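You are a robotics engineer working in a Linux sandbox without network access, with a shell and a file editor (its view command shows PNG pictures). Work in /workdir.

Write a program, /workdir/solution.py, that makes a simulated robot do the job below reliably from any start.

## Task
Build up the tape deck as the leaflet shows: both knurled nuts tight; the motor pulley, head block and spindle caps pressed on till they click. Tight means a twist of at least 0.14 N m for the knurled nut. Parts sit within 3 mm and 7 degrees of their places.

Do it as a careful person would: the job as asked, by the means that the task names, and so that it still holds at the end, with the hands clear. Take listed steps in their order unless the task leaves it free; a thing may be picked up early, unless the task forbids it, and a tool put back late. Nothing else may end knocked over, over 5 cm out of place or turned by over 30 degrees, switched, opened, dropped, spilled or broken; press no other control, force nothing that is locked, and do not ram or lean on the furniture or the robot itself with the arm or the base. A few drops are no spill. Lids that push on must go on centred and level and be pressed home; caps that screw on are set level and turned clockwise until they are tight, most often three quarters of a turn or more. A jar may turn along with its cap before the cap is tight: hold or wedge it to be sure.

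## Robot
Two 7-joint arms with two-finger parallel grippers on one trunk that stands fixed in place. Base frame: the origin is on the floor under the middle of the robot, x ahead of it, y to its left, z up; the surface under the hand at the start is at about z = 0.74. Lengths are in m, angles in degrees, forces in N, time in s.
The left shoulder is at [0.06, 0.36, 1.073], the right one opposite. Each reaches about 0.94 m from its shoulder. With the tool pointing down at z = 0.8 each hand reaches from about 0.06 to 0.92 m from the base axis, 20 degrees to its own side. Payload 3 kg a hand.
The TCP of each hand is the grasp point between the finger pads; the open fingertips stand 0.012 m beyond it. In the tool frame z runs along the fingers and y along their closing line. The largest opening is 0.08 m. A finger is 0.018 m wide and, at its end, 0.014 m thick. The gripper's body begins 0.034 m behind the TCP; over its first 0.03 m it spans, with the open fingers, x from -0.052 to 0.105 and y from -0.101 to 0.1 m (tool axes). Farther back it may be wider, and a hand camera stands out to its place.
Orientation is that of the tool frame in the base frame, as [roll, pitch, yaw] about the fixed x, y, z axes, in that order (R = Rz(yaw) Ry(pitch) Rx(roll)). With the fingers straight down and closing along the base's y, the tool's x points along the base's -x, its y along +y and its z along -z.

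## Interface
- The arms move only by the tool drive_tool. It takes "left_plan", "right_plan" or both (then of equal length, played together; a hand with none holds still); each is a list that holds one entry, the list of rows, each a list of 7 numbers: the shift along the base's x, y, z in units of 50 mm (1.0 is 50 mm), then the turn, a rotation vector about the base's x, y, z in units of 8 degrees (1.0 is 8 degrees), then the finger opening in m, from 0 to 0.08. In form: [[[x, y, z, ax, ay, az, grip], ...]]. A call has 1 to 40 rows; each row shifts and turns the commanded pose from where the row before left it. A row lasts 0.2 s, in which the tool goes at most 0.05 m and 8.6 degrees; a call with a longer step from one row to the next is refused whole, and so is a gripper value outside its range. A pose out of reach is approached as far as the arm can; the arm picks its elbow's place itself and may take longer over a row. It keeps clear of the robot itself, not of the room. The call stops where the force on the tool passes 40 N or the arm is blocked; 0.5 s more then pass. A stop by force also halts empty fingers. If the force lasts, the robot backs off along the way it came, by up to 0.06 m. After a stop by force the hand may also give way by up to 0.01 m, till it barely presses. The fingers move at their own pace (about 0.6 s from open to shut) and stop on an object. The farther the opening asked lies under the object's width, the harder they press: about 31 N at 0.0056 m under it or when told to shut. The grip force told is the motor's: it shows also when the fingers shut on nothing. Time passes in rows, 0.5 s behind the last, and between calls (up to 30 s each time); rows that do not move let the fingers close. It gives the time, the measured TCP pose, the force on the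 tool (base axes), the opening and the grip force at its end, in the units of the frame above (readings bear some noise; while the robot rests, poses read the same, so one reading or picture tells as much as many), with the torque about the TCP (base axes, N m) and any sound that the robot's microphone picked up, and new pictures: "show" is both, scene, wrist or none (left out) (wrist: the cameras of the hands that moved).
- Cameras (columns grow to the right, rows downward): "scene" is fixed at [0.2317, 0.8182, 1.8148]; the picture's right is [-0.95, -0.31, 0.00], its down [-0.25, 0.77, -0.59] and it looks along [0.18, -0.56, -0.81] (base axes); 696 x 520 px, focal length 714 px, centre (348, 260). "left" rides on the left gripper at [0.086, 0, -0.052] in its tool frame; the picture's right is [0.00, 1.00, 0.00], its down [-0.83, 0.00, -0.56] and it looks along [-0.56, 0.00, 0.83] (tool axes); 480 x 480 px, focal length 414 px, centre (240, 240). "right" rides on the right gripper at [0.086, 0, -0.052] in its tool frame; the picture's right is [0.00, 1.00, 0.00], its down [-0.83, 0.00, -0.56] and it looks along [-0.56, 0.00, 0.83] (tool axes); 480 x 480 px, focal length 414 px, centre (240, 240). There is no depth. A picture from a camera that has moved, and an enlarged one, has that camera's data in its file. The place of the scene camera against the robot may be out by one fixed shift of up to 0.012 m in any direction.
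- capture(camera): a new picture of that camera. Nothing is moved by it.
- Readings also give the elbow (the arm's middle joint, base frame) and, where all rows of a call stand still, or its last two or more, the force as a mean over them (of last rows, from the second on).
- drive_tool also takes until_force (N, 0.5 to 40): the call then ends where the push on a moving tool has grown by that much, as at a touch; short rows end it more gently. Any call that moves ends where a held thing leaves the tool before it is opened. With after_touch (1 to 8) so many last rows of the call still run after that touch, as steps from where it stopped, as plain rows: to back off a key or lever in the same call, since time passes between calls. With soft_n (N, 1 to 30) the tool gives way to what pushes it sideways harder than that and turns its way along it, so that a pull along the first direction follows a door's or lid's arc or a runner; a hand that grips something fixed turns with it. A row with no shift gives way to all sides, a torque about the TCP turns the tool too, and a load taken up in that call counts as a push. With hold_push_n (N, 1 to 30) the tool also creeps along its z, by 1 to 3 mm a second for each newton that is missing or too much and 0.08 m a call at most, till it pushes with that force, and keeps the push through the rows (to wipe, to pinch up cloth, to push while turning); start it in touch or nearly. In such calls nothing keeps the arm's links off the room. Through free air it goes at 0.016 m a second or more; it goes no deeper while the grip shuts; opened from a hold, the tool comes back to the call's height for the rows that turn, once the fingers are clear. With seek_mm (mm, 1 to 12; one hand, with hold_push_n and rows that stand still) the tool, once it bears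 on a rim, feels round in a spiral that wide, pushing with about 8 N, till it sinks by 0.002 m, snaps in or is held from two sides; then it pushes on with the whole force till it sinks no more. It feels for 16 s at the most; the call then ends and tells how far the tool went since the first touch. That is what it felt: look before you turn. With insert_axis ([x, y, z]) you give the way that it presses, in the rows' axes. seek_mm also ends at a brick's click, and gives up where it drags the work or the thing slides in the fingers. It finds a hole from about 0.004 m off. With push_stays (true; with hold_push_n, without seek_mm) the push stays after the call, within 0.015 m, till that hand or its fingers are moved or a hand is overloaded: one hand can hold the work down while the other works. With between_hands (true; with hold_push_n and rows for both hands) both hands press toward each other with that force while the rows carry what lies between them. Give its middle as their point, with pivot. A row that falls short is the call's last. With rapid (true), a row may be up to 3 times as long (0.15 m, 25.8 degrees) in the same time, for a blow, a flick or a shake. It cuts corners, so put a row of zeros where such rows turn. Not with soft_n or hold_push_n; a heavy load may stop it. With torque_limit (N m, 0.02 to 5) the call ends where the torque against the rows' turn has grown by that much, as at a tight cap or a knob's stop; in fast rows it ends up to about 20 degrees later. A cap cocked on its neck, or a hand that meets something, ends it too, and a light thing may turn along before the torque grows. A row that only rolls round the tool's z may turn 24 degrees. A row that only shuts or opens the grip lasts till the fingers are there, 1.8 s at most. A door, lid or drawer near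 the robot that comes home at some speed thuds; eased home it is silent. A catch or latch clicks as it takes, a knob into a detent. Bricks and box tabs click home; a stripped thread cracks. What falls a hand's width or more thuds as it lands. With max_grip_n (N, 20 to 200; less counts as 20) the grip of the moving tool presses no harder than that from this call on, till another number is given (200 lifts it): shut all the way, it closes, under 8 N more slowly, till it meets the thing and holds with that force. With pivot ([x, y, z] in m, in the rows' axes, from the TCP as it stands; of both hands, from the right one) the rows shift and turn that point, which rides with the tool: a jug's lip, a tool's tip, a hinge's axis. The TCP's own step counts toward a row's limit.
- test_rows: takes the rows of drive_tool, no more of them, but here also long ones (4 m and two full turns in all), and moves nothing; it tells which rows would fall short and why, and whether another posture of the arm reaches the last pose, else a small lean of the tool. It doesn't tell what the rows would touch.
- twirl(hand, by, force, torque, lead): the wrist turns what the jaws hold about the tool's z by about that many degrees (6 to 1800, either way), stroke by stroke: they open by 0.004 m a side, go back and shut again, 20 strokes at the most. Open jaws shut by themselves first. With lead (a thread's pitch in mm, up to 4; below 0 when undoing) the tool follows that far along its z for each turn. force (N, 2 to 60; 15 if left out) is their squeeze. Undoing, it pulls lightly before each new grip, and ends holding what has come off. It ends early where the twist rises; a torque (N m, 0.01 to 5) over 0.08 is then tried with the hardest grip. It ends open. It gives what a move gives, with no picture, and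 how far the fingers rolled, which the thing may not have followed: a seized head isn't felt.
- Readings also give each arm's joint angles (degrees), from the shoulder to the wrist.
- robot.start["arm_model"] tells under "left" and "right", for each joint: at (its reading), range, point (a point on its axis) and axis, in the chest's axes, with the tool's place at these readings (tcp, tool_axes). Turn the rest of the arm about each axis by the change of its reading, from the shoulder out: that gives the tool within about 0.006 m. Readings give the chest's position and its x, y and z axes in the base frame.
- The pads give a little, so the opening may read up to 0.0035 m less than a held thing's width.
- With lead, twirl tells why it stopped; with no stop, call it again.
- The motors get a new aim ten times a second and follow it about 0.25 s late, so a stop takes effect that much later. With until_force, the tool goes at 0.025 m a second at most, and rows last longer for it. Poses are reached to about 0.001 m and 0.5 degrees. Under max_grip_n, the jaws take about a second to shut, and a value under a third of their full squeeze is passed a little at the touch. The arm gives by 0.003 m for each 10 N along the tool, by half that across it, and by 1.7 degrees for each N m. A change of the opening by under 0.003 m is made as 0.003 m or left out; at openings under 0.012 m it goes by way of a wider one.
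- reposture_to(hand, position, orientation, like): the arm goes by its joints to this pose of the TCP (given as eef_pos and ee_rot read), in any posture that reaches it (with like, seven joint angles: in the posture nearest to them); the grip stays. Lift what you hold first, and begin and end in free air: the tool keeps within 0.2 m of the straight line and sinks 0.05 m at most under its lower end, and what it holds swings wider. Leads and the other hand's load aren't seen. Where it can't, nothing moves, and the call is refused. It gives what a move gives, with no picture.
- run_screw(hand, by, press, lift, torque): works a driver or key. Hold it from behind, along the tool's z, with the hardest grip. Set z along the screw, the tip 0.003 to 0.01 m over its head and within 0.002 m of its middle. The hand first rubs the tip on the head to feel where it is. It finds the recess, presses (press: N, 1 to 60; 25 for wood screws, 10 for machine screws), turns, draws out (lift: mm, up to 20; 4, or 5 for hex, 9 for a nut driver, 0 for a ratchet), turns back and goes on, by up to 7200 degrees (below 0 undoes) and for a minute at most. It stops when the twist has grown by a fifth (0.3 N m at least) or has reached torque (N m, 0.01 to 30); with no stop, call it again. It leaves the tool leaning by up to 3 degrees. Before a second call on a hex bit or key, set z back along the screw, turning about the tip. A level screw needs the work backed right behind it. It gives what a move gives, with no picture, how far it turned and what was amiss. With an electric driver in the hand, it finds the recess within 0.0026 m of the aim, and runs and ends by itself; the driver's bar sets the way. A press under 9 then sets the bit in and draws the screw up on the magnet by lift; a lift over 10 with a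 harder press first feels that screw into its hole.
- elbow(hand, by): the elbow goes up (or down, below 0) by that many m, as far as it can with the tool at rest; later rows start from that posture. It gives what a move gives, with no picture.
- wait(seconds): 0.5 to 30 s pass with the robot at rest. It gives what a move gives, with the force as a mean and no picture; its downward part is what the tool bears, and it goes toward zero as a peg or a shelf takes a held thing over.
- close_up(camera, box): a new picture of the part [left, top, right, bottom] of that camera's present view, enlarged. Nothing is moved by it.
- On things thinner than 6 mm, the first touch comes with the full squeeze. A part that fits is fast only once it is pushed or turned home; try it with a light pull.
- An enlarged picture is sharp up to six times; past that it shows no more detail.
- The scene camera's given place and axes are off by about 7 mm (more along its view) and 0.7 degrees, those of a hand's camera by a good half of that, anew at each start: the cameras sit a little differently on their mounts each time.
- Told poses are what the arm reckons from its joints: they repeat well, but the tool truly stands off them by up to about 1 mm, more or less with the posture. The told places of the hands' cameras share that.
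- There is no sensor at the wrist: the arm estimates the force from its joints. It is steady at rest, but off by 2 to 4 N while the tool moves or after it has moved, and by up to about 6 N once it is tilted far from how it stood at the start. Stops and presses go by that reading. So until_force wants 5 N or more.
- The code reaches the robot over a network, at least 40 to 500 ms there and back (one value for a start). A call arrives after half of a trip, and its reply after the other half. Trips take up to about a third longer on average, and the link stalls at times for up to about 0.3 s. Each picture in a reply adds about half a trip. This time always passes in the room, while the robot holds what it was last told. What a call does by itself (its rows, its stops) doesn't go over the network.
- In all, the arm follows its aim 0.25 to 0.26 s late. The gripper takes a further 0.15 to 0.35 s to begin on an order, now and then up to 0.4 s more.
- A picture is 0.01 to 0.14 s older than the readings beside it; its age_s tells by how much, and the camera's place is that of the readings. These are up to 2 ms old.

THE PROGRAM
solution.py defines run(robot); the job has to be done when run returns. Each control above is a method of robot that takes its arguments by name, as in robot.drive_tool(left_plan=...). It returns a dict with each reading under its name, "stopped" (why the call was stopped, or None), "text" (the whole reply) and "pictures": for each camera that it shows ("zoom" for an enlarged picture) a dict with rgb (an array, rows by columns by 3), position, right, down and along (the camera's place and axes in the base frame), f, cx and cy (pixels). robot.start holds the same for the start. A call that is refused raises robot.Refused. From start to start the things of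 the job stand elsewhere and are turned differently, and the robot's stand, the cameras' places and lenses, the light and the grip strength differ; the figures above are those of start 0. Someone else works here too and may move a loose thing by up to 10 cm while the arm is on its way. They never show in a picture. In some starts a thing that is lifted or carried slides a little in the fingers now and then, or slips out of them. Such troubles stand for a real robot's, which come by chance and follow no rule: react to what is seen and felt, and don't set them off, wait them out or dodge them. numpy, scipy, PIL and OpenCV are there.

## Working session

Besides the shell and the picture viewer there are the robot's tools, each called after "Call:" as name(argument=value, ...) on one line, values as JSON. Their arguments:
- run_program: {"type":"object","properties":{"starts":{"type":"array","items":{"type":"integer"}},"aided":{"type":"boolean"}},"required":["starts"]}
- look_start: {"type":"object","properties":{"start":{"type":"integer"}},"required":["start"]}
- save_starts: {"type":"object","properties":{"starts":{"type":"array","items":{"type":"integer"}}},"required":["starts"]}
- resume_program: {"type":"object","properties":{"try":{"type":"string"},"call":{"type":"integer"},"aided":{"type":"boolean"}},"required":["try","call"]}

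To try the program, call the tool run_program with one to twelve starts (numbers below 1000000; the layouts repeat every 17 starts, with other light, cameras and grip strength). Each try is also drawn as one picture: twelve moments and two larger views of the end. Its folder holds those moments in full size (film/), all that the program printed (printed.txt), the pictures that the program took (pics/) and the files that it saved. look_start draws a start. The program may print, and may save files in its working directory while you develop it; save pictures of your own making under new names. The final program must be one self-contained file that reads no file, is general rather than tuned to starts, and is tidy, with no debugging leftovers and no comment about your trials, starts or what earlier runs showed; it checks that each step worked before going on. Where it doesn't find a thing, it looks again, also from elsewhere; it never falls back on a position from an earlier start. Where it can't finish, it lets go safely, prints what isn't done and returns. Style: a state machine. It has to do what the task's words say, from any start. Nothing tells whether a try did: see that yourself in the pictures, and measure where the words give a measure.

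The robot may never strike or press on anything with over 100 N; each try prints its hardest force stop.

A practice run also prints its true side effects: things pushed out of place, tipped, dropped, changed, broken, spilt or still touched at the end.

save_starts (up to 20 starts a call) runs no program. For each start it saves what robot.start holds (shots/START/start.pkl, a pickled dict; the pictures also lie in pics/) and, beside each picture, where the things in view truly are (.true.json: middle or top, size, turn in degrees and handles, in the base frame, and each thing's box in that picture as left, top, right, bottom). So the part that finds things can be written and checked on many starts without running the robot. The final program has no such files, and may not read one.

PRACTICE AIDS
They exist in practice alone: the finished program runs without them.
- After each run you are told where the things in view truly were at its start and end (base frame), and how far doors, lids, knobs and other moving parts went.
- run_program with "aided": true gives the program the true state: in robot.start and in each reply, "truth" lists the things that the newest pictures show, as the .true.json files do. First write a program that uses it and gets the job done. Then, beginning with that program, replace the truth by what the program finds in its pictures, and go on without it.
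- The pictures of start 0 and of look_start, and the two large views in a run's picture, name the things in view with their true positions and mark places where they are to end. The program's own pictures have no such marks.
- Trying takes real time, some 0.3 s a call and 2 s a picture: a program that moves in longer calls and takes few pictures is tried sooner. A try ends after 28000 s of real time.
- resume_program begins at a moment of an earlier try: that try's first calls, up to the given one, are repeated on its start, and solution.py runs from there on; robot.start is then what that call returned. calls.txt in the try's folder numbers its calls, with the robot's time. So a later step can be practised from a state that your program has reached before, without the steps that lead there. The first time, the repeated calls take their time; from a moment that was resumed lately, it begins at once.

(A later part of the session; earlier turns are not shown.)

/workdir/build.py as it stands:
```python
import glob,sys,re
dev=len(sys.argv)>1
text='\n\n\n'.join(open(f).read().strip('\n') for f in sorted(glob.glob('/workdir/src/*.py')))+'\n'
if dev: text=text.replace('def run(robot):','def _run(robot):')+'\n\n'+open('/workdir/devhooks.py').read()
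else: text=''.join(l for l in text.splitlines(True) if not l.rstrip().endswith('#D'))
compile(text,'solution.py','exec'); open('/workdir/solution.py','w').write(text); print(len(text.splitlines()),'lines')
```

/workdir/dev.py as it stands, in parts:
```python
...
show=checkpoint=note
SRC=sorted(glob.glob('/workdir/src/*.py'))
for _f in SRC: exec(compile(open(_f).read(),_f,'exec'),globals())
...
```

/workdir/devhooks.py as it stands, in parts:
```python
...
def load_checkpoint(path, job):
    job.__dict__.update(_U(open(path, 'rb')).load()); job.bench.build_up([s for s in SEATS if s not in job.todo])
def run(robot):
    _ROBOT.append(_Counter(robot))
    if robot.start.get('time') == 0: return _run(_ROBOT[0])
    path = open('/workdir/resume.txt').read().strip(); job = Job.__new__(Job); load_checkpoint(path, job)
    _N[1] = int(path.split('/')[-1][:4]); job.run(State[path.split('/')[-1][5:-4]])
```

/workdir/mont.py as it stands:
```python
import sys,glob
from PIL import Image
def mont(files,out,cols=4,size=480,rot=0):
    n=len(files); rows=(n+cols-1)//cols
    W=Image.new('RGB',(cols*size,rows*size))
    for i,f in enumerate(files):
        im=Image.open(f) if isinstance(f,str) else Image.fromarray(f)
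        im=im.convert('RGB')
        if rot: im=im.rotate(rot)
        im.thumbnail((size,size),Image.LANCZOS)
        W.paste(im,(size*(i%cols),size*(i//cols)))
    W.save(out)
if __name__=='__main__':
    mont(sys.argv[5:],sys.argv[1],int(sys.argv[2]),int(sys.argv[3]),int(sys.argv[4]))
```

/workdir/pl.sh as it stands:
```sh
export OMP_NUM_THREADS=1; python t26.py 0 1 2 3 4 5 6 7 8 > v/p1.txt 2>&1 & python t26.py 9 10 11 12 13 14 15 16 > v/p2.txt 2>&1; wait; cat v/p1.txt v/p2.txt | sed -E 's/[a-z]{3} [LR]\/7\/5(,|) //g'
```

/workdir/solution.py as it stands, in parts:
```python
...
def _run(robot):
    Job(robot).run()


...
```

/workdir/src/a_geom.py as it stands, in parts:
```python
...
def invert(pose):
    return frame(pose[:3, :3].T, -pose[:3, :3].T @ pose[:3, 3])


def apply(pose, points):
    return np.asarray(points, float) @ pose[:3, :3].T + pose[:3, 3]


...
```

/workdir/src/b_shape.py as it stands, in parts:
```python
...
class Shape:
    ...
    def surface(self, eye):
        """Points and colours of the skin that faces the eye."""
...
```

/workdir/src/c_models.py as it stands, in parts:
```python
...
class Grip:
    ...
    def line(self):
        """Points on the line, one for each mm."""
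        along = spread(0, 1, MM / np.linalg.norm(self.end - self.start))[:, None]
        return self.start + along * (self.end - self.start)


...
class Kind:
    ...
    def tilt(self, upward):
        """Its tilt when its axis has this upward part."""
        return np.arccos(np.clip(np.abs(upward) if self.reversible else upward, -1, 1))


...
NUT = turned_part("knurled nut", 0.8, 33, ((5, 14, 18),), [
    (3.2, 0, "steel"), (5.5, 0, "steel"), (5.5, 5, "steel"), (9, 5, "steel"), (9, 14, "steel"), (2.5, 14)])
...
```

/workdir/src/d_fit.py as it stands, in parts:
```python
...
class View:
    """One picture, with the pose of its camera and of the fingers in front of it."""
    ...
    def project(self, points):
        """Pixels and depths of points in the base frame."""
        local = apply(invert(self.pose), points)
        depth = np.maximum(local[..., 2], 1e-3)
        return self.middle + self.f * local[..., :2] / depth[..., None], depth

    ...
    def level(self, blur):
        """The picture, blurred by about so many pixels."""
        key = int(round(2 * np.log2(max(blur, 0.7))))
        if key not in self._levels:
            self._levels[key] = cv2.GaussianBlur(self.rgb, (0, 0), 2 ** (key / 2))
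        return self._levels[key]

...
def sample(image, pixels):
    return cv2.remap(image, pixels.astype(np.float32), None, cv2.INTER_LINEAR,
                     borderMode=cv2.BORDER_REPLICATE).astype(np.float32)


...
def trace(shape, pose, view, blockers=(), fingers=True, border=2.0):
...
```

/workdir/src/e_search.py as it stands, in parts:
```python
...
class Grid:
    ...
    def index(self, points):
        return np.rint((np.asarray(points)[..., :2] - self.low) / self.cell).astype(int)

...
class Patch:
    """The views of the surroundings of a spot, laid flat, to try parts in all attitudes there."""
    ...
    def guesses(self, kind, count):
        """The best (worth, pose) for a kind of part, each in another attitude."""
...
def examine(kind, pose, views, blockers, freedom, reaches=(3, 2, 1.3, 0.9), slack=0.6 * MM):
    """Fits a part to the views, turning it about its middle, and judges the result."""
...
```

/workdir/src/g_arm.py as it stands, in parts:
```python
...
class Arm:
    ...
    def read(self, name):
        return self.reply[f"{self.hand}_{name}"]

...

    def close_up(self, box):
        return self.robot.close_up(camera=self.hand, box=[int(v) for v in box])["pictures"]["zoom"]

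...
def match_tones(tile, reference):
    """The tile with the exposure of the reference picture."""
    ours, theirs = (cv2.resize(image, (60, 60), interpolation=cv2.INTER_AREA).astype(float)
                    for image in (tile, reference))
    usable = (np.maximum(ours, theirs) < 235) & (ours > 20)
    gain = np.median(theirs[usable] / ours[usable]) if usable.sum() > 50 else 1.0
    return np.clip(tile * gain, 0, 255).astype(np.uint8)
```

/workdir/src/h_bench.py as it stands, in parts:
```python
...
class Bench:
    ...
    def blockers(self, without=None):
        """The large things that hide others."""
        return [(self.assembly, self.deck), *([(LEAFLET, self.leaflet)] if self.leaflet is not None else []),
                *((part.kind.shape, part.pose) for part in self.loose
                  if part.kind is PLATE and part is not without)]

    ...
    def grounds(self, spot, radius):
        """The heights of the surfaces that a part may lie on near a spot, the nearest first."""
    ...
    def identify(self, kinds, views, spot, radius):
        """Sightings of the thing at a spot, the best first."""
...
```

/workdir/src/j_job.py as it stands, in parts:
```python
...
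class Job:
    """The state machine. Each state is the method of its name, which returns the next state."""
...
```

View /workdir/v/m.png

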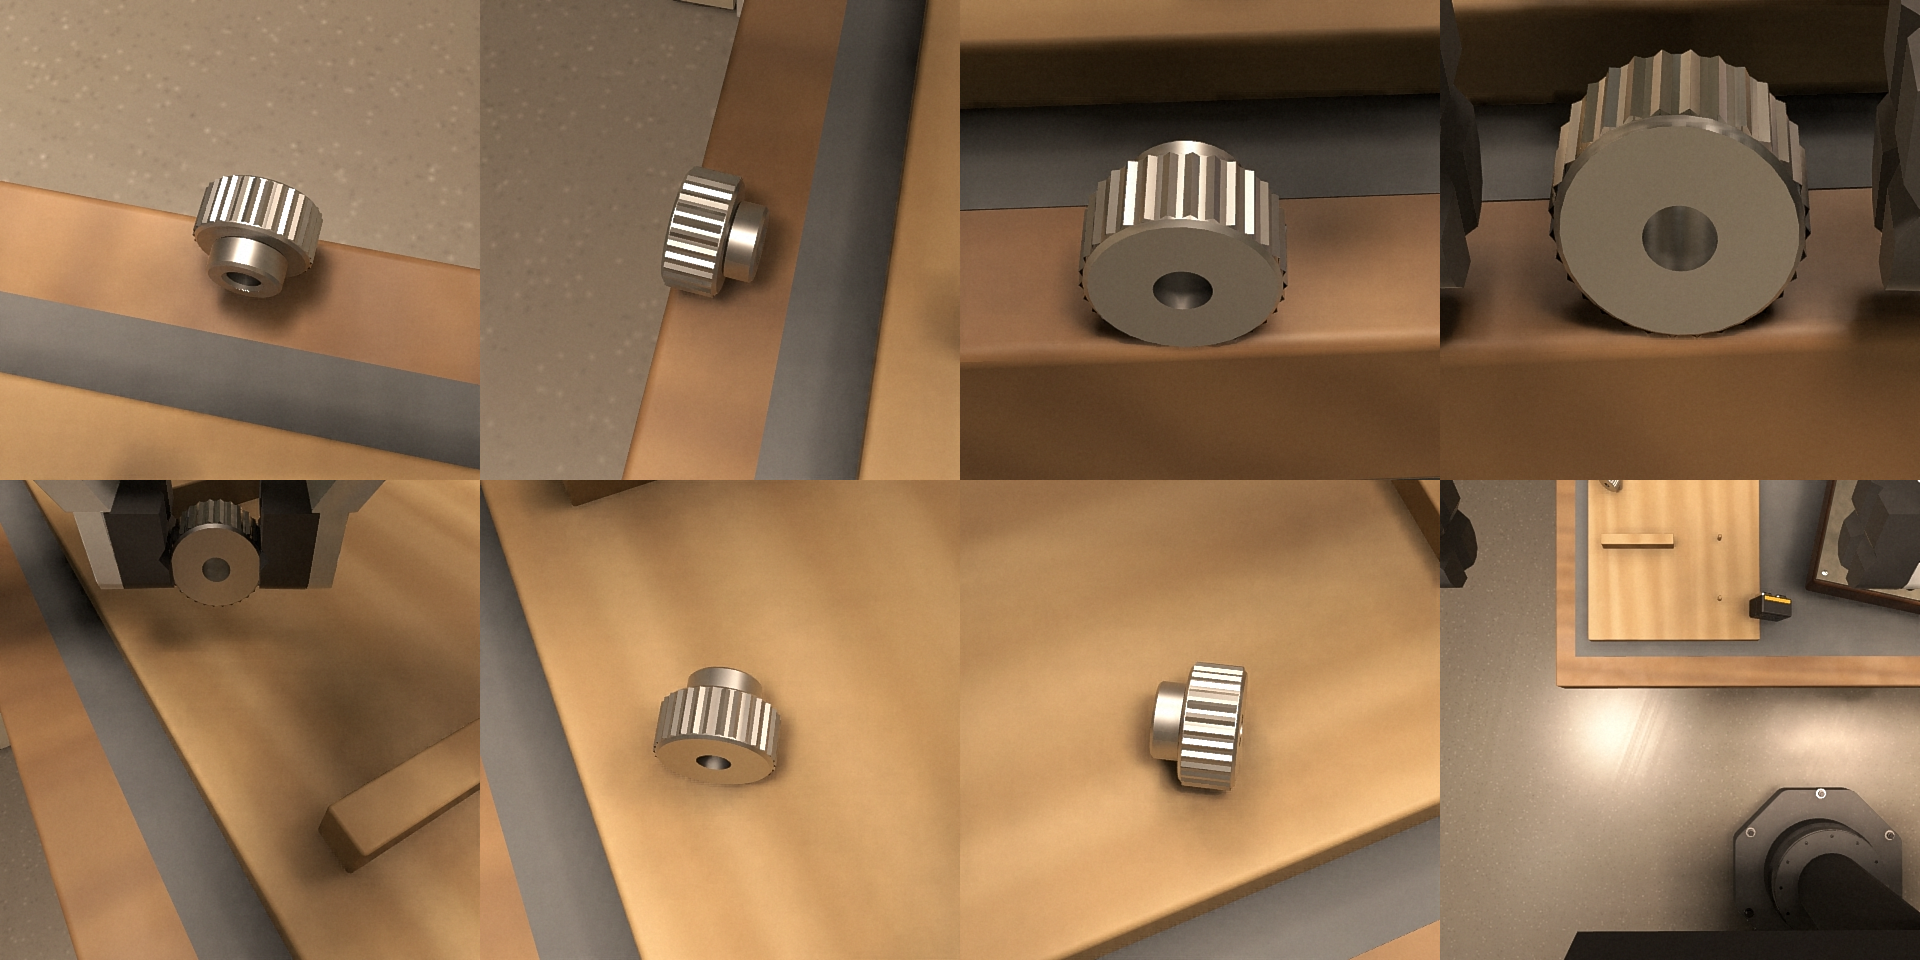

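```bash
cd /workdir; cat dev.py | head -60; cat > off.py <<'E'
# offline helper: load dev solution, checkpoints and pictures
import os,sys,json,glob,types,numpy as np
os.environ['OMP_NUM_THREADS']='1'
from PIL import Image
os.makedirs('/tmp/off',exist_ok=True)
text='\n\n\n'.join(open(f).read().strip('\n') for f in sorted(glob.glob('/workdir/src/*.py')))+'\n'
text=text.replace('def run(robot):','def _run(robot):')+'\n\n'+open('/workdir/devhooks.py').read()
S=types.ModuleType('sol'); sys.modules['sol']=S
cwd=os.getcwd(); os.chdir('/tmp/off'); open('/tmp/off/sol.py','w').write(text); exec(compile(text,'/tmp/off/sol.py','exec'),S.__dict__); os.chdir(cwd)
S.note=lambda *a: print(' '.join(map(S._fmt,a))); _show=S.show; S.show=lambda *a:None
S._ROBOT.append(None)
def rundir(r): return glob.glob('/workdir/runs/%s*'%r)[0] if not r.startswith('/') else r
def ck(r,name):
    job=S.Job.__new__(S.Job); S.load_checkpoint(glob.glob(rundir(r)+'/ck/%s*'%name)[0],job); return job
def picfiles(r): return sorted((f for f in glob.glob(rundir(r)+'/pics/*.png') if not os.path.basename(f).startswith('000')),key=lambda f:int(os.path.basename(f).split('_')[0]))
def piccalls(r): return [int(l.split()[0]) for l in open(rundir(r)+'/calls.txt') if 'capture' in l or 'close_up' in l]
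def picfile(r,call): return dict(zip(piccalls(r),picfiles(r)))[call]
def picture(f):
    d=json.load(open(f[:-4]+'.json')); d['rgb']=np.array(Image.open(f).convert('RGB')); return d
def view(r,call,arm,opening=0.08): return S.View(picture(picfile(r,call)),arm.mount,opening)
def sharp(r,call,arm):
    cs=piccalls(r); i=cs.index(call); ps=[picture(picfile(r,c)) for c in cs[i:i+5]]
    whole=ps[0]; size=480; half=240; rgb=np.zeros((960,960,3),np.uint8)
    for (left,top),p in zip(S.product((0,half),repeat=2),ps[1:]):
        rgb[2*top:2*top+size,2*left:2*left+size]=S.match_tones(p['rgb'],whole['rgb'][top:top+half,left:left+half])
    return S.View({**whole,'rgb':rgb,**{k:2*whole[k] for k in ('f','cx','cy')}},arm.mount,0.08)
def overlay(v,items):
    import cv2
    im=v.rgb.copy()
    for shape,pose in items:
        t=S.trace(shape,pose,v)
        for p,n in zip(t.pixels,t.normals):
            d=np.array([n[1],-n[0]])*1.5
            cv2.line(im,tuple(((p-d)*16).astype(int)),tuple(((p+d)*16).astype(int)),(0,255,0),1,cv2.LINE_AA,4)
    return im
E
cat > u1.py <<'E'
from off import *
from mont import mont
r='022_start46'; job=ck(r,'0355'); arm=job.arms[0]; b=job.bench
vs=[view(r,c,arm) for c in (358,361)]
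p=job.part; print(p.middle,p.pose, b.grounds(p.middle,0))
s=b.identify(S.SMALL_KINDS,vs,p.middle,0.018)
for x in s: print(x.kind.name,x.middle,x.tilt/S.DEG,x.support,x.colour,x.worth)
e=S.examine(S.NUT,p.pose,vs,b.blockers(),np.r_[[0.004]*3,[0.2]*3]); print(e.middle,e.support,e.colour,e.worth,e.length)
patch=S.Patch(vs,p.middle,0.018,b.grounds(p.middle,0)[0],b.blockers())
for k in S.SMALL_KINDS: print(k.name,[(round(float(w),3),S.apply(q,k.middle),int(k.tilt(q[2,2])/S.DEG)) for w,q in patch.guesses(k,2)])
mont([overlay(v,[(S.NUT.shape,e.pose)]) for v in vs],'v/m.png',2)
for v in vs:
    pts,col=S.NUT.shape.surface(S.apply(S.invert(e.pose),v.eye)); px=v.project(S.apply(e.pose,pts))[0]
    rgb=S.sample(v.level(1),px[None])[0]; l=np.log(rgb+12); print(np.percentile(l[:,0]-l[:,1],[10,50,90]),np.percentile(l[:,1]-l[:,2],[10,50,90]),np.percentile(rgb.mean(1),[10,50,90]))
E
python u1.py
```

```text
"""dev helpers: loads src/*.py into one namespace"""
import glob,os,pickle,sys,json,time
def note(*a): pass
show=checkpoint=note
SRC=sorted(glob.glob('/workdir/src/*.py'))
for _f in SRC: exec(compile(open(_f).read(),_f,'exec'),globals())
from PIL import Image
from mont import mont
np.set_printoptions(precision=3,suppress=True,linewidth=200)
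def overlay(view,items,box=None,scale=1,fingers=True,gamma=1.0,blockers=()):
    im=view.rgb
    if gamma!=1: im=(255*(im/255.)**gamma).astype(np.uint8)
    x0=y0=0
    if box is not None:
        x0,y0,x1,y1=[int(v) for v in box]; x0=max(x0,0); y0=max(y0,0); im=im[y0:y1,x0:x1]
    im=cv2.resize(im,None,fx=scale,fy=scale,interpolation=cv2.INTER_CUBIC)
    for k,(shape,pose) in enumerate(items):
        t=trace(shape,pose,view,blockers,fingers)
        for p,n in zip((t.pixels-(x0,y0)+0.5)*scale-0.5,t.normals):
            d=np.array([n[1],-n[0]])*1.5
            cv2.line(im,tuple(((p-d)*16).astype(int)),tuple(((p+d)*16).astype(int)),[(0,255,0),(255,0,255),(0,255,255)][k%3],1,cv2.LINE_AA,4)
    return im
def crop_overlay(view,items,P,half,size=320,**k):
    uv,d=view.project(np.array(P)); h=half*view.f/d
    im=overlay(view,items,[uv[0]-h,uv[1]-h,uv[0]+h,uv[1]+h],size/(2*h),**k)
    return im[:size,:size]
from scipy.spatial import cKDTree
def fitparams(build,p0,obs,reaches,sig=1.0,fingers=True,fixed=(),free=[.01]*3+[.05]*3,blockers=None,verbose=True):
    """obs: list of [views(list), pose]; each has its own free pose. returns params"""
    names=[k for k in p0 if k not in fixed]; p=dict(p0); n=len(names)
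    for reach in reaches:
        S=build(p); Sd=[build({**p,k:p[k]+0.003}) for k in names]
        H=np.eye(n)/sig**2; g=-np.array([p[k]-p0[k] for k in names])/sig**2; sup=[]
        for o in obs:
            f=refine(S,o[1],o[0],[reach,reach],free,fingers=fingers); o[1]=f.pose; sup.append(f.support)
            A=[];B=[];W=[];R=[]
            for vi,v in enumerate(o[0]):
                T=shifted(o[1],f.shifts[vi])
                t=trace(S,T,v,(),fingers)
                if len(t.points)<4: continue
                off,st=edges_near(v,t,reach)
                blur=np.maximum(np.hypot(0.45*t.scale,0.06*MM),0.3*reach)[:,None]
                m=st*np.exp(-0.5*(off/blur)**2); m/=m.sum(1,keepdims=True)+0.15
                r=(m*off).sum(1)/np.maximum(m.sum(1),1e-9)
                J=np.zeros((len(r),n)); eye=apply(invert(T),v.eye)
                for j,s in enumerate(Sd):
                    q=apply(T,s.outline(eye)[0]); d,i=cKDTree(q).query(t.points)
                    J[:,j]=((q[i]-t.points)*t.across).sum(1)/0.003*(d<0.02*MM)
                Bp=np.zeros((len(r),6+3*len(o[0]))); Bp[:,:3]=t.across; Bp[:,3:6]=np.cross(t.points-T[:3,3],t.across); Bp[:,6+3*vi:9+3*vi]=t.across
                A.append(J);B.append(Bp);W.append(m.sum(1)*t.lengths/(4*MM)/blur[:,0]**2);R.append(r)
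            A,B,W,R=[np.concatenate(x) for x in (A,B,W,R)]
            Hb=B.T@(W[:,None]*B)+np.diag(np.r_[free,[0.5*MM if len(o[0])>1 else 1e-6]*3*len(o[0])]**-2.); K=np.linalg.solve(Hb,B.T@(W[:,None]*A))
            H+=A.T@(W[:,None]*A)-(A.T@(W[:,None]*B))@K; g+=A.T@(W*R)-K.T@(B.T@(W*R))
        d=np.linalg.solve(H,g)
        for k,x in zip(names,d): p[k]+=x
    sd=np.sqrt(np.diag(np.linalg.inv(H)))
    if verbose: print('support',np.round(np.mean(sup),3),' '.join(f'{k}={p[k]:.2f}' + (f'({s:.1f})' if s>0.3 else '') for k,s in zip(names,sd)))
    return p
def load_survey(path):
    d=pickle.load(open(path,'rb')); M={h:Mount() for h in HANDS}; out=[]
[0.638 0.441 0.761] [[-0.498 -0.    -0.867  0.644]
 [-0.867  0.003  0.498  0.438]
 [ 0.002  1.    -0.002  0.761]
 [ 0.     0.     0.     1.   ]] [0.7506493235395513]
guide roller [0.64  0.441 0.76 ] 60.69165375670724 0.36081866490786424 0.8504712160066793 0.022375303700903824
guide roller [0.639 0.441 0.761] 28.03317080080914 0.3567089685932097 0.85007754653988 0.020169272973195575
knurled nut [0.638 0.441 0.76 ] 156.25380096718445 0.38590101684041406 0.7414837478031074 0.019302529864697566
knurled nut [0.638 0.441 0.76 ] 154.51861621582384 0.34502687740825444 0.7402140972198071 0.006337051918797321
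reel table [0.626 0.452 0.777] 89.85284453886563 0.2756224755260437 0.7225210413988736 -0.018565337914823364
[0.639 0.441 0.758] 0.6375375803276825 0.6964838039531197 0.07741327548031393 0.10253206038313567
motor pulley [(-0.021, array([0.639, 0.44 , 0.765]), 27), (-0.024, array([0.638, 0.44 , 0.765]), 27)]
flywheel [(-0.049, array([0.622, 0.441, 0.778]), 90), (-0.059, array([0.634, 0.459, 0.778]), 90)]
idler wheel [(-0.018, array([0.637, 0.448, 0.767]), 27), (-0.023, array([0.637, 0.448, 0.767]), 27)]
knurled nut [(0.116, array([0.639, 0.441, 0.761]), 148), (0.113, array([0.639, 0.441, 0.761]), 148)]
pinch roller [(0.01, array([0.64 , 0.441, 0.761]), 90), (0.01, array([0.64 , 0.442, 0.761]), 90)]
guide roller [(0.117, array([0.64 , 0.441, 0.762]), 59), (0.104, array([0.639, 0.441, 0.762]), 35)]
reel table [(0.036, array([0.626, 0.452, 0.775]), 90), (-0.014, array([0.625, 0.451, 0.775]), 90)]
spindle cap [(-0.007, array([0.639, 0.438, 0.758]), 90), (-0.013, array([0.64 , 0.439, 0.758]), 90)]
head block [(0.002, array([0.622, 0.455, 0.763]), 90), (-0.02, array([0.65 , 0.455, 0.76 ]), 90)]
[0.102 0.239 0.28 ] [0.118 0.326 0.414] [104.567 118.333 195.8  ]
[0.006 0.102 0.24 ] [0.023 0.115 0.328] [ 93.833 160.333 245.333]
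```

```bash
cd /workdir/runs; for d in 022_start*; do echo $d $(stat -c %y $d/solution.py | cut -c12-19) $(ls -t --time-style=full-iso -l $d/ck | tail -1 | awk '{print $7}' | cut -c1-8) $(stat -c %y $d/log.txt | cut -c12-19) $(grep "cpu" $d/log.txt | tail -1); done; grep stock 022_start46/log.txt | sed -n 2,3p | tr ')' '\n' | grep -i knurled
```

```text
022_start36 08:25:07 08:25:09 08:49:53 call 656 cpu 137
022_start43 08:25:09 08:25:11 08:57:42 call 849 cpu 186
022_start46 08:25:09 08:25:11 09:07:12 call 1430 cpu 683
022_start49 08:25:09 08:25:11 08:49:42 call 609 cpu 113
 (knurled nut [0.547 0.111 0.812] 4 174 False
 (knurled nut [0.638 0.441 0.761] 94 101 True
 (knurled nut [ 0.849 -0.188  0.753] 124 66 True
 (knurled nut [0.546 0.112 0.812] 3 176 False
 (knurled nut [0.638 0.441 0.761] 93 105 True
 (knurled nut [ 0.846 -0.357  0.75 ] 91 87 True
```

```bash
cd /workdir/runs/022_start43; grep -v "^    " log.txt | grep -B9 -A7 TROUBLE | cut -c1-210 | sed -e 's/the force on the tool changed by as much as was asked; the commanded pose now lies on the row.s line, as far along as/touch/' | head -150
```

```text
  deck 0.7591 0.6053 [-0.073  0.333  0.102 -0.843]
  check 0.7675 0.9196 [-0.345  0.39   0.68 ] 0.3392
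CHOOSE t=217 idler wheel left [ 11  18   9 127  -5  33   4]
INSPECT t=217 idler wheel left [ 11  18   9 127  -5  33   4]
  closer 2 ((idler  0 386) (idler  0 386) (idler  0 319) (idler  179 317) (idler  179 317) (idler  179 316) (idler  3 208))
  fine [ 450.246 -145.446  763.157] [-0.003 -0.005  1.   ] low 12.28
PICK t=229 idler wheel right [-85  -1 115 148   3  30 -62]
  grasp right lean 6.314e-05 yaw -45 w 0.0138 0.0278 held [ 0.  0. 22.] v 4.231
  hover 0.837 0.998 [0.107 0.624 0.999]
TROUBLE the fingers met something beside the idler wheel
RECOVER t=239 idler wheel right [-94 -33 133 140  60  27  31]
INSPECT t=243 idler wheel right [-71 -20 105 146  37  34  46]
  closer 2 ((idler  0 390) (idler  0 389) (idler  179 322) (idler  179 321) (idler  171 156) (idler  5 152) (idler  26 71))
  fine [ 449.94  -144.962  762.999] [-0.004 -0.002  1.   ] low 12.15
PICK t=248 idler wheel right [-75  -4 105 148   7  31 -35]
  grasp right lean -4.484e-05 yaw 105 w 0.0138 0.0278 held [ 0. -0. 22.] v 4.231
  hover 0.8329 0.9951 [ 0.13  -1.163  1.266]
--
  deck 0.6822 1.488 [-1.799  1.692 -2.335  8.572]
  check 0.9392 1 [ 1.161 -0.291 -0.589] 6.97
CHOOSE t=897 guide roller left [-108  -31  123  125   37   47 -189]
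INSPECT t=897 guide roller left [-108  -31  123  125   37   47 -189]
  closer 2 ((guide  0 220) (guide  0 220) (knurle 9 61) (guide  22 33) (guide  27 33) (guide  21 32) (guide  27 30))
  fine [604.882 -81.732 762.865] [-0.005 -0.006  1.   ] low 13.02
PICK t=914 guide roller right [-28  45  62 110 -49  56 -29]
  grasp left lean 4.725e-05 yaw -45 w 0.0156 0.0296 held [ 0. -0. 17.] v 4.474
  hover 0.04685 0.4856 [-1.365  0.519 -0.008]
TROUBLE the guide roller has moved
RECOVER t=926 guide roller left [-92 -79 107  84  77  73 -38]
INSPECT t=929 guide roller left [-91 -75 103  85  73  77 -38]
  closer 2 ()
TROUBLE the guide roller is not where it was seen
RECOVER t=944 guide roller right [-117  -29  142  113   24   45  -76]
SURVEY t=945 guide roller right [-117  -29  142  113   24   45  -76]
calibrated 0.7207 [0.608 0.181 0.739] ()
  stock ((reel table [ 0.572 -0.152  0.766] 0 427 False) (reel table [0.685 0.008 0.763] 0 425 False) (guide roller [ 0.733 -0.079  0.757] 0 194 False) (guide roller [ 0.558 -0.043  0.758] 0 190 False) (spindle
CHOOSE t=975 guide roller right [-102   -5  127  111   17   96   22]
INSPECT t=975 guide roller right [-102   -5  127  111   17   96   22]
  closer 2 ((guide  0 221) (guide  0 220) (knurle 0 56) (guide  27 39) (guide  20 38) (guide  27 33) (guide  27 33))
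  fine [557.115 -43.988 763.093] [-0.004 -0.007  1.   ] low 14.67
PICK t=1012 guide roller right [-110  -26  142  118   24   42  -76]
  grasp left lean 4.881e-05 yaw -45 w 0.0156 0.0296 held [ 0.  0. 17.] v 4.505
  hover 0.347 0.8994 [-0.232  2.589  0.046]
TROUBLE the guide roller has moved
RECOVER t=1024 guide roller left [-86 -67 114 100  70  64 -42]
INSPECT t=1028 guide roller left [-83 -63 109 101  65  67 -41]
  closer 2 ((guide  0 220) (guide  0 220) (knurle 1 56) (guide  27 55) (guide  26 47) (guide  27 37) (guide  22 33))
  fine [557.071 -44.141 763.24 ] [-0.005 -0.007  1.   ] low 14.81
PICK t=1041 guide roller right [-110  -25  141  118   22   42  -75]
  grasp left lean -0.0001097 yaw -15 w 0.0156 0.0296 held [ 0. -0. 17.] v 4.505
  hover 0.8063 0.8098 [-2.541  2.736 -1.514]
--
  reply right stopped in row 5 (right hand): touch t None [659.2  94.5 826. ] 0.0125
  proud 4.057 xy [-3.147 -2.393]
  held 0.7782 0.8289 [-0.209 -0.085 -0.405] [ 0.115 -1.282  0.009] at [-1.634  0.479 27.206]
  reply right stopped in row 4 (right hand): touch t None [659.2  94.5 826. ] 0.0125
  proud 4.454 xy [-3.44  -2.636]
  reply right stopped in row 2 (right hand): it sank and bears again, or is held from two sides; the commanded pose is now the measured one None [658.2  94.5 825.6] 0.0125
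  reply right stopped in row 5 (right hand): touch t None [658.3  94.7 825.6] 0.0125
  proud 4.054 xy [-4.34  -2.436]
  held 0.7663 0.8029 [-0.185 -0.023 -0.218] [ 0.1   -0.766  0.009] at [-1.819  0.457 26.988]
TROUBLE the reel table does not go onto its seat
RECOVER t=1222 reel table right [  8  67  47  66 -48  67  21]
FIT t=1224 reel table right [  8  63  49  66 -45  70  20]
  held 0.7793 0.857 [-0.073 -0.008  0.189] [0.092 0.144 0.008] at [-1.892  0.449 27.176]
  deck 0.6661 1.198 [ 0.823 -0.544  0.98  -1.698]
  settle [-0.405  0.137  0.352] [-0.131 -0.148  0.044]
  reply right stopped in row 12 (right hand): touch  None [659.9  95.6 845.5] 0.0125
  proud 23.96 xy [-2.668 -1.25 ]
--
  reply right stopped in row 5 (right hand): touch t None [658.8  95.7 826. ] 0.0125
  proud 4.461 xy [-3.768 -1.15 ]
  held 0.7778 0.822 [-0.143 -0.038 -0.309] [ 0.046 -0.837  0.005] at [-2.035  0.411 26.867]
  reply right stopped in row 4 (right hand): touch t None [658.8  95.7 826. ] 0.0125
  proud 4.765 xy [-3.98  -1.225]
  reply right stopped in row 2 (right hand): it sank and bears again, or is held from two sides; the commanded pose is now the measured one None [658.3  96.  825.8] 0.0125
  reply right stopped in row 4 (right hand): touch t None [658.2  96.  825.8] 0.0125
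  proud 4.565 xy [-4.58  -0.925]
  held 0.7733 0.8168 [-0.25  -0.082 -0.073] [ 0.111 -0.634  0.012] at [-2.285  0.329 26.795]
TROUBLE the reel table does not go onto its seat
RECOVER t=1248 reel table right [ 11  66  44  64 -42  68  38]
FIT t=1250 reel table right [ 10  62  45  64 -40  71  38]
  held 0.7709 0.9949 [-0.223 -0.035  0.181] [ 0.077 -0.153  0.009] at [-2.508  0.293 26.975]
  deck 0.6831 1.422 [ 0.238 -0.387  0.462 -0.337]
  settle [ 0.196 -0.549 -0.15 ] [-0.174  0.338 -0.103]
  reply right stopped in row 10 (right hand): touch  None [661.   95.8 850. ] 0.0125
  proud 29.14 xy [-1.144 -2.002]
--
  reply right stopped in row 4 (right hand): touch t None [660.1  94.2 826.1] 0.0125
  proud 5.239 xy [-2.044 -3.602]
  held 0.7639 0.9312 [-0.552  0.11  -0.14 ] [-0.196 -1.353 -0.028] at [-3.061  0.404 26.835]
  reply right stopped in row 4 (right hand): touch t None [660.1  94.3 826.1] 0.0125
  proud 5.322 xy [-2.089 -3.561]
  reply right stopped in row 2 (right hand): it sank and bears again, or is held from two sides; the commanded pose is now the measured one None [659.4  94.3 826. ] 0.0125
  reply right stopped in row 4 (right hand): touch t None [659.4  94.3 826. ] 0.0125
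  proud 5.222 xy [-2.789 -3.561]
  held 0.7618 0.8535 [-0.203  0.13  -0.1  ] [-0.222 -0.518 -0.033] at [-3.264  0.534 26.735]
TROUBLE the reel table does not go onto its seat
RECOVER t=1275 reel table right [ 12  68  45  60 -47  72  -9]
SET_DOWN t=1277 reel table right [ 12  64  46  61 -45  76 -10]
  rest lean 7.5 yaw -60 [ 0.485 -0.06   0.776] tilt 1.044
  settle [0.753 0.846 0.271] [ 0.02  -0.393 -0.396]
  reply right stopped in row 13 (right hand): touch  None [483.  -59.6 781.8] 0.0125
INSPECT t=1290 reel table right [ -1  25  33 133 -13  26 101]
  closer 2 ((reel t 0 404) (reel t 0 404) (reel t 16 29) (reel t 22 25) (knurle 4 17) (knurle 23 14) (guide  16 13))
```

```bash
cd /workdir/runs/; for d in 022_start43 022_start36; do echo $d; grep -E "^[A-Z_]+ t=" $d/log.txt | awk '{s=$0; sub(/.*(left|right) /,"",s); h=($0 ~ / left /)?"L":"R"; printf "%s %s %s %s | ", substr($1,1,4), $2, h, s; if (NR%4==0) print ""}' | tr -s ' ' | cut -c1-250; done
```

```text
022_start43
SURV t=0 L [ 3 -19 4 143 1 55 6] | CHOO t=58 L [ 23 1 5 124 0 54 76] | INSP t=58 L [ 23 1 5 124 0 54 76] | PICK t=100 R [-16 22 50 128 -27 40 -41] | 
FIT t=116 R [-10 41 34 113 21 55 47] | SET_ t=116 R [-10 41 34 113 21 55 47] | INSP t=135 R [ -18 60 60 101 -47 79 -147] | PICK t=141 R [-25 28 58 126 -35 44 -35] | 
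FIT t=158 L [ 45 35 -3 111 3 33 -5] | PRES t=166 L [ 27 36 -8 109 8 35 -31] | RELE t=170 L [ 27 37 -8 109 7 36 -31] | CHEC t=172 L [ 27 31 -9 110 6 40 -30] | 
CHOO t=172 L [ 27 31 -9 110 6 40 -30] | INSP t=172 L [ 27 31 -9 110 6 40 -30] | PICK t=186 R [-98 -7 138 139 8 35 -65] | FIT t=205 L [ 34 24 11 126 -9 30 53] | 
RELE t=214 L [ 12 25 8 127 -7 27 6] | CHEC t=217 L [ 11 18 9 127 -5 33 4] | CHOO t=217 L [ 11 18 9 127 -5 33 4] | INSP t=217 L [ 11 18 9 127 -5 33 4] | 
PICK t=229 R [-85 -1 115 148 3 30 -62] | RECO t=239 R [-94 -33 133 140 60 27 31] | INSP t=243 R [-71 -20 105 146 37 34 46] | PICK t=248 R [-75 -4 105 148 7 31 -35] | 
FIT t=260 R [-102 -20 137 145 36 23 -102] | RELE t=279 R [-110 -66 138 67 44 60 0] | CHEC t=282 R [-109 -62 135 68 43 64 0] | CHOO t=282 R [-109 -62 135 68 43 64 0] | 
INSP t=282 R [-109 -62 135 68 43 64 0] | PICK t=295 L [-15 14 4 128 -2 37 -88] | FIT t=307 L [ -3 24 -7 128 6 26 -15] | RELE t=318 L [ 7 24 11 129 -10 26 -62] | 
CHEC t=321 L [ 6 18 13 130 -7 32 -64] | CHOO t=321 L [ 6 18 13 130 -7 32 -64] | INSP t=321 L [ 6 18 13 130 -7 32 -64] | PICK t=328 L [ -5 5 -1 143 0 31 0] | 
FIT t=340 L [-19 18 10 142 -9 19 -90] | RELE t=348 L [ 1 20 8 135 -6 24 5] | CHEC t=351 L [ 0 12 9 135 -3 31 3] | TIGH t=351 L [ 0 12 9 135 -3 31 3] | 
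CHEC t=516 L [ -34 20 42 135 -26 31 -149] | CHOO t=516 L [ -34 20 42 135 -26 31 -149] | INSP t=516 L [ -34 20 42 135 -26 31 -149] | PICK t=523 L [-58 -13 60 158 24 30 -77] | 
FIT t=536 L [-115 -21 123 154 55 21 17] | RELE t=548 L [-112 -33 141 121 37 35 -26] | CHEC t=551 L [-107 -28 135 122 31 40 -23] | TIGH t=551 L [-107 -28 135 122 31 40 -23] | 
CHEC t=690 L [ -94 -42 120 120 51 48 -141] | CHOO t=690 L [ -94 -42 120 120 51 48 -141] | INSP t=690 L [ -94 -42 120 120 51 48 -141] | PICK t=700 L [-136 -56 110 108 61 63 -95] | 
FIT t=716 L [-128 -80 106 108 75 59 43] | SET_ t=716 L [-128 -80 106 108 75 59 43] | INSP t=729 L [-151 -59 117 121 105 98 31] | PICK t=738 L [-120 -64 97 122 71 70 -43] | 
FIT t=748 L [-125 -67 108 121 78 63 -60] | RELE t=759 L [-86 -65 106 124 77 63 -42] | CHEC t=762 L [-83 -63 100 124 72 67 -41] | CHOO t=762 L [-83 -63 100 124 72 67 -41] | 
INSP t=762 L [-83 -63 100 124 72 67 -41] | PICK t=777 L [-88 -70 92 137 77 74 41] | FIT t=798 L [ -96 -60 108 136 81 57 -132] | SET_ t=798 L [ -96 -60 108 136 81 57 -132] | 
INSP t=815 L [-102 -72 101 144 88 68 25] | PICK t=820 L [-97 -62 88 145 72 68 -48] | FIT t=836 L [-132 -44 112 137 75 73 -166] | SET_ t=836 L [-132 -44 112 137 75 73 -166] | 
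INSP t=852 L [-144 -45 116 143 98 92 18] | PICK t=859 L [-97 -46 90 147 63 54 -43] | FIT t=871 L [-116 -37 114 146 67 36 -119] | PRES t=891 L [-113 -36 130 124 43 44 -193] | 
RELE t=894 L [-113 -36 130 124 43 44 -193] | CHEC t=897 L [-108 -31 123 125 37 47 -189] | CHOO t=897 L [-108 -31 123 125 37 47 -189] | INSP t=897 L [-108 -31 123 125 37 47 -189] | 
PICK t=914 R [-28 45 62 110 -49 56 -29] | RECO t=926 L [-92 -79 107 84 77 73 -38] | INSP t=929 L [-91 -75 103 85 73 77 -38] | RECO t=944 R [-117 -29 142 113 24 45 -76] | 
SURV t=945 R [-117 -29 142 113 24 45 -76] | CHOO t=975 R [-102 -5 127 111 17 96 22] | INSP t=975 R [-102 -5 127 111 17 96 22] | PICK t=1012 R [-110 -26 142 118 24 42 -76] | 
RECO t=1024 L [-86 -67 114 100 70 64 -42] | INSP t=1028 L [-83 -63 109 101 65 67 -41] | PICK t=1041 R [-110 -25 141 118 22 42 -75] | FIT t=1060 L [-84 -71 110 101 74 67 -14] | 
RELE t=1070 L [-103 -65 106 121 77 64 -43] | CHEC t=1073 L [-100 -62 100 122 72 67 -41] | CHOO t=1073 L [-100 -62 100 122 72 67 -41] | INSP t=1073 L [-100 -62 100 122 72 67 -41] | 
PICK t=1085 R [-15 60 56 78 -51 68 -36] | FIT t=1098 R [ -6 59 39 79 -40 55 72] | RELE t=1114 R [ 0 58 50 88 -50 58 23] | CHEC t=1118 R [ -2 54 52 89 -47 61 22] | 
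CHOO t=1118 R [ -2 54 52 89 -47 61 22] | INSP t=1118 R [ -2 54 52 89 -47 61 22] | PICK t=1134 L [-104 -72 105 80 69 78 -89] | FIT t=1147 L [-105 -80 106 79 77 75 -16] | 
RELE t=1162 L [-108 -76 103 106 78 74 -36] | CHEC t=1165 L [-107 -72 99 107 74 77 -35] | CHOO t=1165 L [-107 -72 99 107 74 77 -35] | INSP t=1165 L [-107 -72 99 107 74 77 -35] | 
PICK t=1177 R [-47 44 72 123 -53 55 -24] | FIT t=1191 R [-24 35 45 123 -42 37 95] | RECO t=1222 R [ 8 67 47 66 -48 67 21] | FIT t=1224 R [ 8 63 49 66 -45 70 20] | 
RECO t=1248 R [ 11 66 44 64 -42 68 38] | FIT t=1250 R [ 10 62 45 64 -40 71 38] | RECO t=1275 R [ 12 68 45 60 -47 72 -9] | SET_ t=1277 R [ 12 64 46 61 -45 76 -10] | 
INSP t=1290 R [ -1 25 33 133 -13 26 101] | PICK t=1296 R [-15 16 50 133 -20 37 14] | FIT t=1316 L [-69 -79 101 110 84 75 -73] | RELE t=1330 L [-100 -82 101 94 81 80 -37] | 
CHEC t=1334 L [-100 -78 98 94 78 83 -37] | CHOO t=1334 L [-100 -78 98 94 78 83 -37] | INSP t=1334 L [-100 -78 98 94 78 83 -37] | PICK t=1347 R [-41 27 68 133 -39 42 -32] | 
FIT t=1366 L [ -78 -77 107 95 78 71 -140] | PRES t=1377 L [-106 -79 99 108 83 78 -42] | RELE t=1380 L [-106 -79 100 108 83 77 -42] | CHEC t=1384 L [-105 -76 95 108 78 80 -41] | 
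CHOO t=1384 L [-105 -76 95 108 78 80 -41] | INSP t=1384 L [-105 -76 95 108 78 80 -41] | PICK t=1397 R [-21 60 55 78 -51 67 -35] | FIT t=1412 R [-16 61 40 85 -62 33 35] | 
SET_ t=1412 R [-16 61 40 85 -62 33 35] | INSP t=1428 R [ 0 33 32 128 -131 45 -36] | PICK t=1435 R [ -7 26 37 117 -22 43 -44] | FIT t=1449 R [ 20 31 8 118 -9 30 80] | 
PRES t=1457 R [ 22 56 22 70 -22 57 12] | RELE t=1460 R [ 22 56 22 70 -22 57 12] | CHEC t=1464 R [ 21 51 23 71 -21 61 11] | CHOO t=1464 R [ 21 51 23 71 -21 61 11] | 
REVI t=1464 R [ 21 51 23 71 -21 61 11] | LEAV t=1474 R [ 14 45 36 74 -26 69 -57] | 
022_start36
SURV t=0 L [ 7 4 3 109 0 65 11] | CHOO t=64 L [ 25 -1 10 128 0 53 76] | INSP t=64 L [ 25 -1 10 128 0 53 76] | PICK t=108 R [ -1 50 35 78 -32 61 -44] | 
FIT t=125 R [ 10 50 14 90 -32 23 32] | SET_ t=125 R [ 10 50 14 90 -32 23 32] | INSP t=139 R [-38 52 58 130 34 12 61] | PICK t=146 R [ -6 21 35 123 -19 40 13] | 
FIT t=164 L [ 52 40 -11 100 11 40 -84] | PRES t=174 L [ 57 26 -29 132 27 28 -21] | RELE t=177 L [ 56 26 -29 131 27 28 -21] | CHEC t=180 L [ 60 19 -34 133 20 33 -16] | 
CHOO t=180 L [ 60 19 -34 133 20 33 -16] | INSP t=180 L [ 60 19 -34 133 20 33 -16] | PICK t=192 R [-29 25 64 130 -33 43 -37] | FIT t=212 L [ 66 30 -22 116 18 35 -13] | 
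RELE t=221 L [ 50 31 -28 119 26 34 -18] | CHEC t=225 L [ 53 25 -32 120 21 38 -14] | CHOO t=225 L [ 53 25 -32 120 21 38 -14] | INSP t=225 L [ 53 25 -32 120 21 38 -14] | 
PICK t=238 R [-112 -14 139 134 15 35 -71] | FIT t=257 L [ 61 41 -15 98 15 42 -7] | RELE t=270 L [ 49 27 -23 129 24 26 -14] | CHEC t=273 L [ 52 21 -28 130 18 31 -10] | 
CHOO t=273 L [ 52 21 -28 130 18 31 -10] | INSP t=273 L [ 52 21 -28 130 18 31 -10] | PICK t=280 L [ 42 30 -49 118 32 45 38] | FIT t=297 L [ -6 29 0 119 0 30 -185] | 
RELE t=308 L [ 30 32 -7 116 7 31 -68] | CHEC t=311 L [ 32 26 -10 117 7 36 -68] | CHOO t=311 L [ 32 26 -10 117 7 36 -68] | INSP t=311 L [ 32 26 -10 117 7 36 -68] | 
PICK t=318 L [ 17 -3 -10 156 -1 26 1] | FIT t=343 R [-91 -61 145 85 -49 17 -73] | SET_ t=343 R [-91 -61 145 85 -49 17 -73] | INSP t=357 R [-115 -32 136 127 60 49 -144] | 
PICK t=363 R [-79 -38 105 131 52 50 -35] | FIT t=380 R [-82 -55 113 130 71 47 25] | SET_ t=380 R [-82 -55 113 130 71 47 25] | INSP t=396 R [ -71 -65 122 141 32 0 -113] | 
PICK t=402 R [-83 -33 109 132 47 45 -62] | FIT t=413 R [ -99 -37 129 130 52 35 -100] | RELE t=422 R [-102 -60 126 89 54 58 -25] | CHEC t=425 R [-100 -56 123 90 51 62 -24] | 
TIGH t=425 R [-100 -56 123 90 51 62 -24] | CHEC t=598 R [-96 -63 116 89 61 67 -22] | CHOO t=598 R [-96 -63 116 89 61 67 -22] | INSP t=598 R [-96 -63 116 89 61 67 -22] | 
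PICK t=612 L [ -4 44 0 79 0 55 -90] | FIT t=631 L [-6 54 -2 81 73 37 67] | SET_ t=631 L [-6 54 -2 81 73 37 67] | INSP t=651 L [ -18 43 17 94 -1 65 -153] | 
PICK t=657 L [ -2 21 1 117 0 40 -59] | FIT t=670 L [ 34 35 -29 129 9 0 34] | SET_ t=670 L [ 34 35 -29 129 9 0 34] | INSP t=681 L [-30 41 17 107 45 59 40] | 
PICK t=688 L [-13 20 12 120 -7 39 4] | FIT t=699 L [-21 32 19 119 -19 31 -47] | RELE t=712 L [ -3 26 16 124 -14 29 7] | CHEC t=715 L [ -4 20 19 125 -10 35 5] | 
TIGH t=715 L [ -4 20 19 125 -10 35 5] | CHEC t=884 L [ -29 29 43 123 -32 38 -154] | CHOO t=884 L [ -29 29 43 123 -32 38 -154] | INSP t=884 L [ -29 29 43 123 -32 38 -154] | 
PICK t=891 L [-38 4 38 145 -5 31 -56] | FIT t=905 L [-13 17 12 145 -10 18 83] | RELE t=916 L [ -8 34 28 116 -27 36 26] | CHEC t=919 L [-10 28 31 117 -22 40 24] | 
CHOO t=919 L [-10 28 31 117 -22 40 24] | INSP t=919 L [-10 28 31 117 -22 40 24] | PICK t=926 L [-33 36 42 106 -31 50 -70] | FIT t=938 L [-17 39 24 107 -24 38 8] | 
PRES t=951 L [ 3 31 22 118 -29 29 50] | RELE t=958 L [ 3 31 21 118 -29 28 50] | CHEC t=961 L [ 1 25 24 119 -24 33 47] | CHOO t=961 L [ 1 25 24 119 -24 33 47] | 
INSP t=961 L [ 1 25 24 119 -24 33 47] | PICK t=975 R [-105 -38 120 117 43 50 -88] | FIT t=990 R [-101 -59 116 114 68 55 22] | RELE t=1007 R [-95 -53 125 104 55 53 -35] | 
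CHEC t=1010 R [-92 -50 121 104 52 57 -33] | CHOO t=1010 R [-92 -50 121 104 52 57 -33] | INSP t=1010 R [-92 -50 121 104 52 57 -33] | PICK t=1020 R [-117 -62 112 90 61 69 29] | 
FIT t=1035 R [-126 -58 130 91 52 55 -89] | RELE t=1047 R [-104 -74 129 54 51 70 -15] | CHEC t=1050 R [-103 -70 127 55 50 74 -15] | CHOO t=1050 R [-103 -70 127 55 50 74 -15] | 
INSP t=1050 R [-103 -70 127 55 50 74 -15] | PICK t=1059 R [-94 -58 108 105 61 66 24] | FIT t=1074 R [-105 -51 127 106 53 50 -94] | RELE t=1089 R [-85 -54 121 108 57 55 -35] | 
CHEC t=1092 R [-82 -50 116 109 53 59 -34] | CHOO t=1092 R [-82 -50 116 109 53 59 -34] | INSP t=1092 R [-82 -50 116 109 53 59 -34] | PICK t=1100 R [-111 -65 111 86 62 72 30] | 
FIT t=1115 R [-120 -60 129 87 52 58 -96] | RELE t=1129 R [-92 -66 126 76 54 66 -25] | CHEC t=1133 R [-90 -62 123 76 52 70 -25] | CHOO t=1133 R [-90 -62 123 76 52 70 -25] | 
INSP t=1133 R [-90 -62 123 76 52 70 -25] | PICK t=1142 R [-83 -54 99 130 65 62 17] | FIT t=1153 R [-93 -53 114 128 71 50 -27] | PRES t=1162 R [-83 -53 119 109 58 55 -37] | 
RELE t=1166 R [-83 -54 119 109 59 55 -37] | CHEC t=1169 R [-80 -50 114 110 54 59 -35] | CHOO t=1169 R [-80 -50 114 110 54 59 -35] | INSP t=1169 R [-80 -50 114 110 54 59 -35] | 
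PICK t=1177 R [-102 -60 106 107 64 67 23] | FIT t=1190 R [-112 -56 122 107 61 53 -79] | PRES t=1199 R [-89 -65 123 78 56 65 -26] | RELE t=1203 R [-89 -66 123 78 56 65 -26] | 
CHEC t=1206 R [-88 -62 120 79 54 69 -26] | CHOO t=1206 R [-88 -62 120 79 54 69 -26] | REVI t=1206 R [-88 -62 120 79 54 69 -26] | LEAV t=1219 R [-96 -43 121 93 39 66 -93] | 
```

```bash
cd /workdir/runs/022_start43; sed -i -e 's/stopped in row \([0-9]*\) ([a-z]* hand): the force on the tool changed by as much as was asked; the commanded pose now lies on the row.s line, as far along as t*h* */touch\1 /' -e 's/; the commanded pose is now the measured one//' ../022*/log.txt; awk '/^PICK t=1177/{f=1} /^INSPECT t=1290/{f=0} f' log.txt | grep -v "  call" | cut -c1-170 | head -48;  awk '/^FIT t=1316/{f=1} /^CHOOSE t=1334/{f=0} f' log.txt | grep -v "  call" | cut -c1-170
```

```text
PICK t=1177 reel table right [-47  44  72 123 -53  55 -24]
  grasp right lean 4.704e-05 yaw -45 w 0.0138 0.0278 held [-0.   0.  27.5] v 4.32
  hover 0.7908 0.9713 [ 0.253  1.271 -0.523]
    pic 122 hover
  bottom 0.7788 0.9519 [ 0.301 -0.096 -0.635]
    pic 123 bottom
  grasped 0.0125 31.1
FIT t=1191 reel table right [-24  35  45 123 -42  37  95]
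  held 0.7569 0.843 [-0.481  0.564 -0.98 ] [-0.256 -3.137 -0.014] at [-1.425  0.564 27.61 ]
    pic 124 held
  deck 0.6637 1.413 [ 0.764 -0.595  0.972 -0.238]
    pic 125 deck
  settle [-0.355 -0.626  0.39 ] [ 0.057 -0.065 -0.102]
  settle [ 0.667 -0.049 -0.004] [ 0.054 -0.072 -0.12 ]
  settle [-0.156  0.967  0.182] [ 0.069 -0.05  -0.118]
  reply right touch12 None [659.9  95.3 848.2] 0.0125
  proud 26.26 xy [-2.447 -1.593]
  reply right stopped in row 2 (right hand): it sank and bears again, or is held from two sides None [659.   94.5 826. ] 0.0125
  reply right touch5 None [659.2  94.5 826. ] 0.0125
  proud 4.057 xy [-3.147 -2.393]
  held 0.7782 0.8289 [-0.209 -0.085 -0.405] [ 0.115 -1.282  0.009] at [-1.634  0.479 27.206]
    pic 126 held
  reply right touch4 None [659.2  94.5 826. ] 0.0125
  proud 4.454 xy [-3.44  -2.636]
  reply right stopped in row 2 (right hand): it sank and bears again, or is held from two sides None [658.2  94.5 825.6] 0.0125
  reply right touch5 None [658.3  94.7 825.6] 0.0125
  proud 4.054 xy [-4.34  -2.436]
  held 0.7663 0.8029 [-0.185 -0.023 -0.218] [ 0.1   -0.766  0.009] at [-1.819  0.457 26.988]
    pic 127 held
TROUBLE the reel table does not go onto its seat
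RECOVER t=1222 reel table right [  8  67  47  66 -48  67  21]
FIT t=1224 reel table right [  8  63  49  66 -45  70  20]
  held 0.7793 0.857 [-0.073 -0.008  0.189] [0.092 0.144 0.008] at [-1.892  0.449 27.176]
    pic 128 held
  deck 0.6661 1.198 [ 0.823 -0.544  0.98  -1.698]
    pic 129 deck
  settle [-0.405  0.137  0.352] [-0.131 -0.148  0.044]
  reply right touch12 None [659.9  95.6 845.5] 0.0125
  proud 23.96 xy [-2.668 -1.25 ]
  reply right stopped in row 2 (right hand): it sank and bears again, or is held from two sides None [658.5  95.5 826. ] 0.0125
  reply right touch5 None [658.8  95.7 826. ] 0.0125
  proud 4.461 xy [-3.768 -1.15 ]
  held 0.7778 0.822 [-0.143 -0.038 -0.309] [ 0.046 -0.837  0.005] at [-2.035  0.411 26.867]
    pic 130 held
  reply right touch4 None [658.8  95.7 826. ] 0.0125
  proud 4.765 xy [-3.98  -1.225]
  reply right stopped in row 2 (right hand): it sank and bears again, or is held from two sides None [658.3  96.  825.8] 0.0125
  reply right touch4 None [658.2  96.  825.8] 0.0125
FIT t=1316 reel table left [-69 -79 101 110  84  75 -73]
  held 0.766 0.9104 [-0.73   0.005 -0.769] [-0.902 -3.309 -0.041] at [-1.449  0.005 27.701]
    pic 140 held
  deck 0.6703 1.015 [-0.468  0.54  -0.414  3.122]
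    pic 141 deck
  settle [ 0.125  0.328 -0.383] [-0.045  0.496 -0.062]
  reply left touch16 None [661.1  97.7 837.7] 0.013
  proud 17.06 xy [-0.287 -1.148]
  reply left stopped in row 2 (left hand): it sank and bears again, or is held from two sides None [660.7  97.8 822. ] 0.0129
  proud 1.356 xy [-0.587 -1.048]
RELEASE t=1330 reel table left [-100  -82  101   94   81   80  -37]
CHECK t=1334 reel table left [-100  -78   98   94   78   83  -37]
  deck 0.6383 0.978 [-0.593  0.57  -0.745  3.021]
    pic 142 deck
  check 0.8151 0.9647 [-0.544 -0.156  0.95 ] 0.8727
    pic 143 check
```

```bash
cd /workdir/runs/022_start43; python /workdir/mont.py /workdir/v/m.png 4 480 180 o/122_hover.jpg o/123_bottom.jpg o/124_held.jpg o/125_deck.jpg o/126_held.jpg o/127_held.jpg o/135_held.jpg o/140_held.jpg
```

```text
(no output)
```

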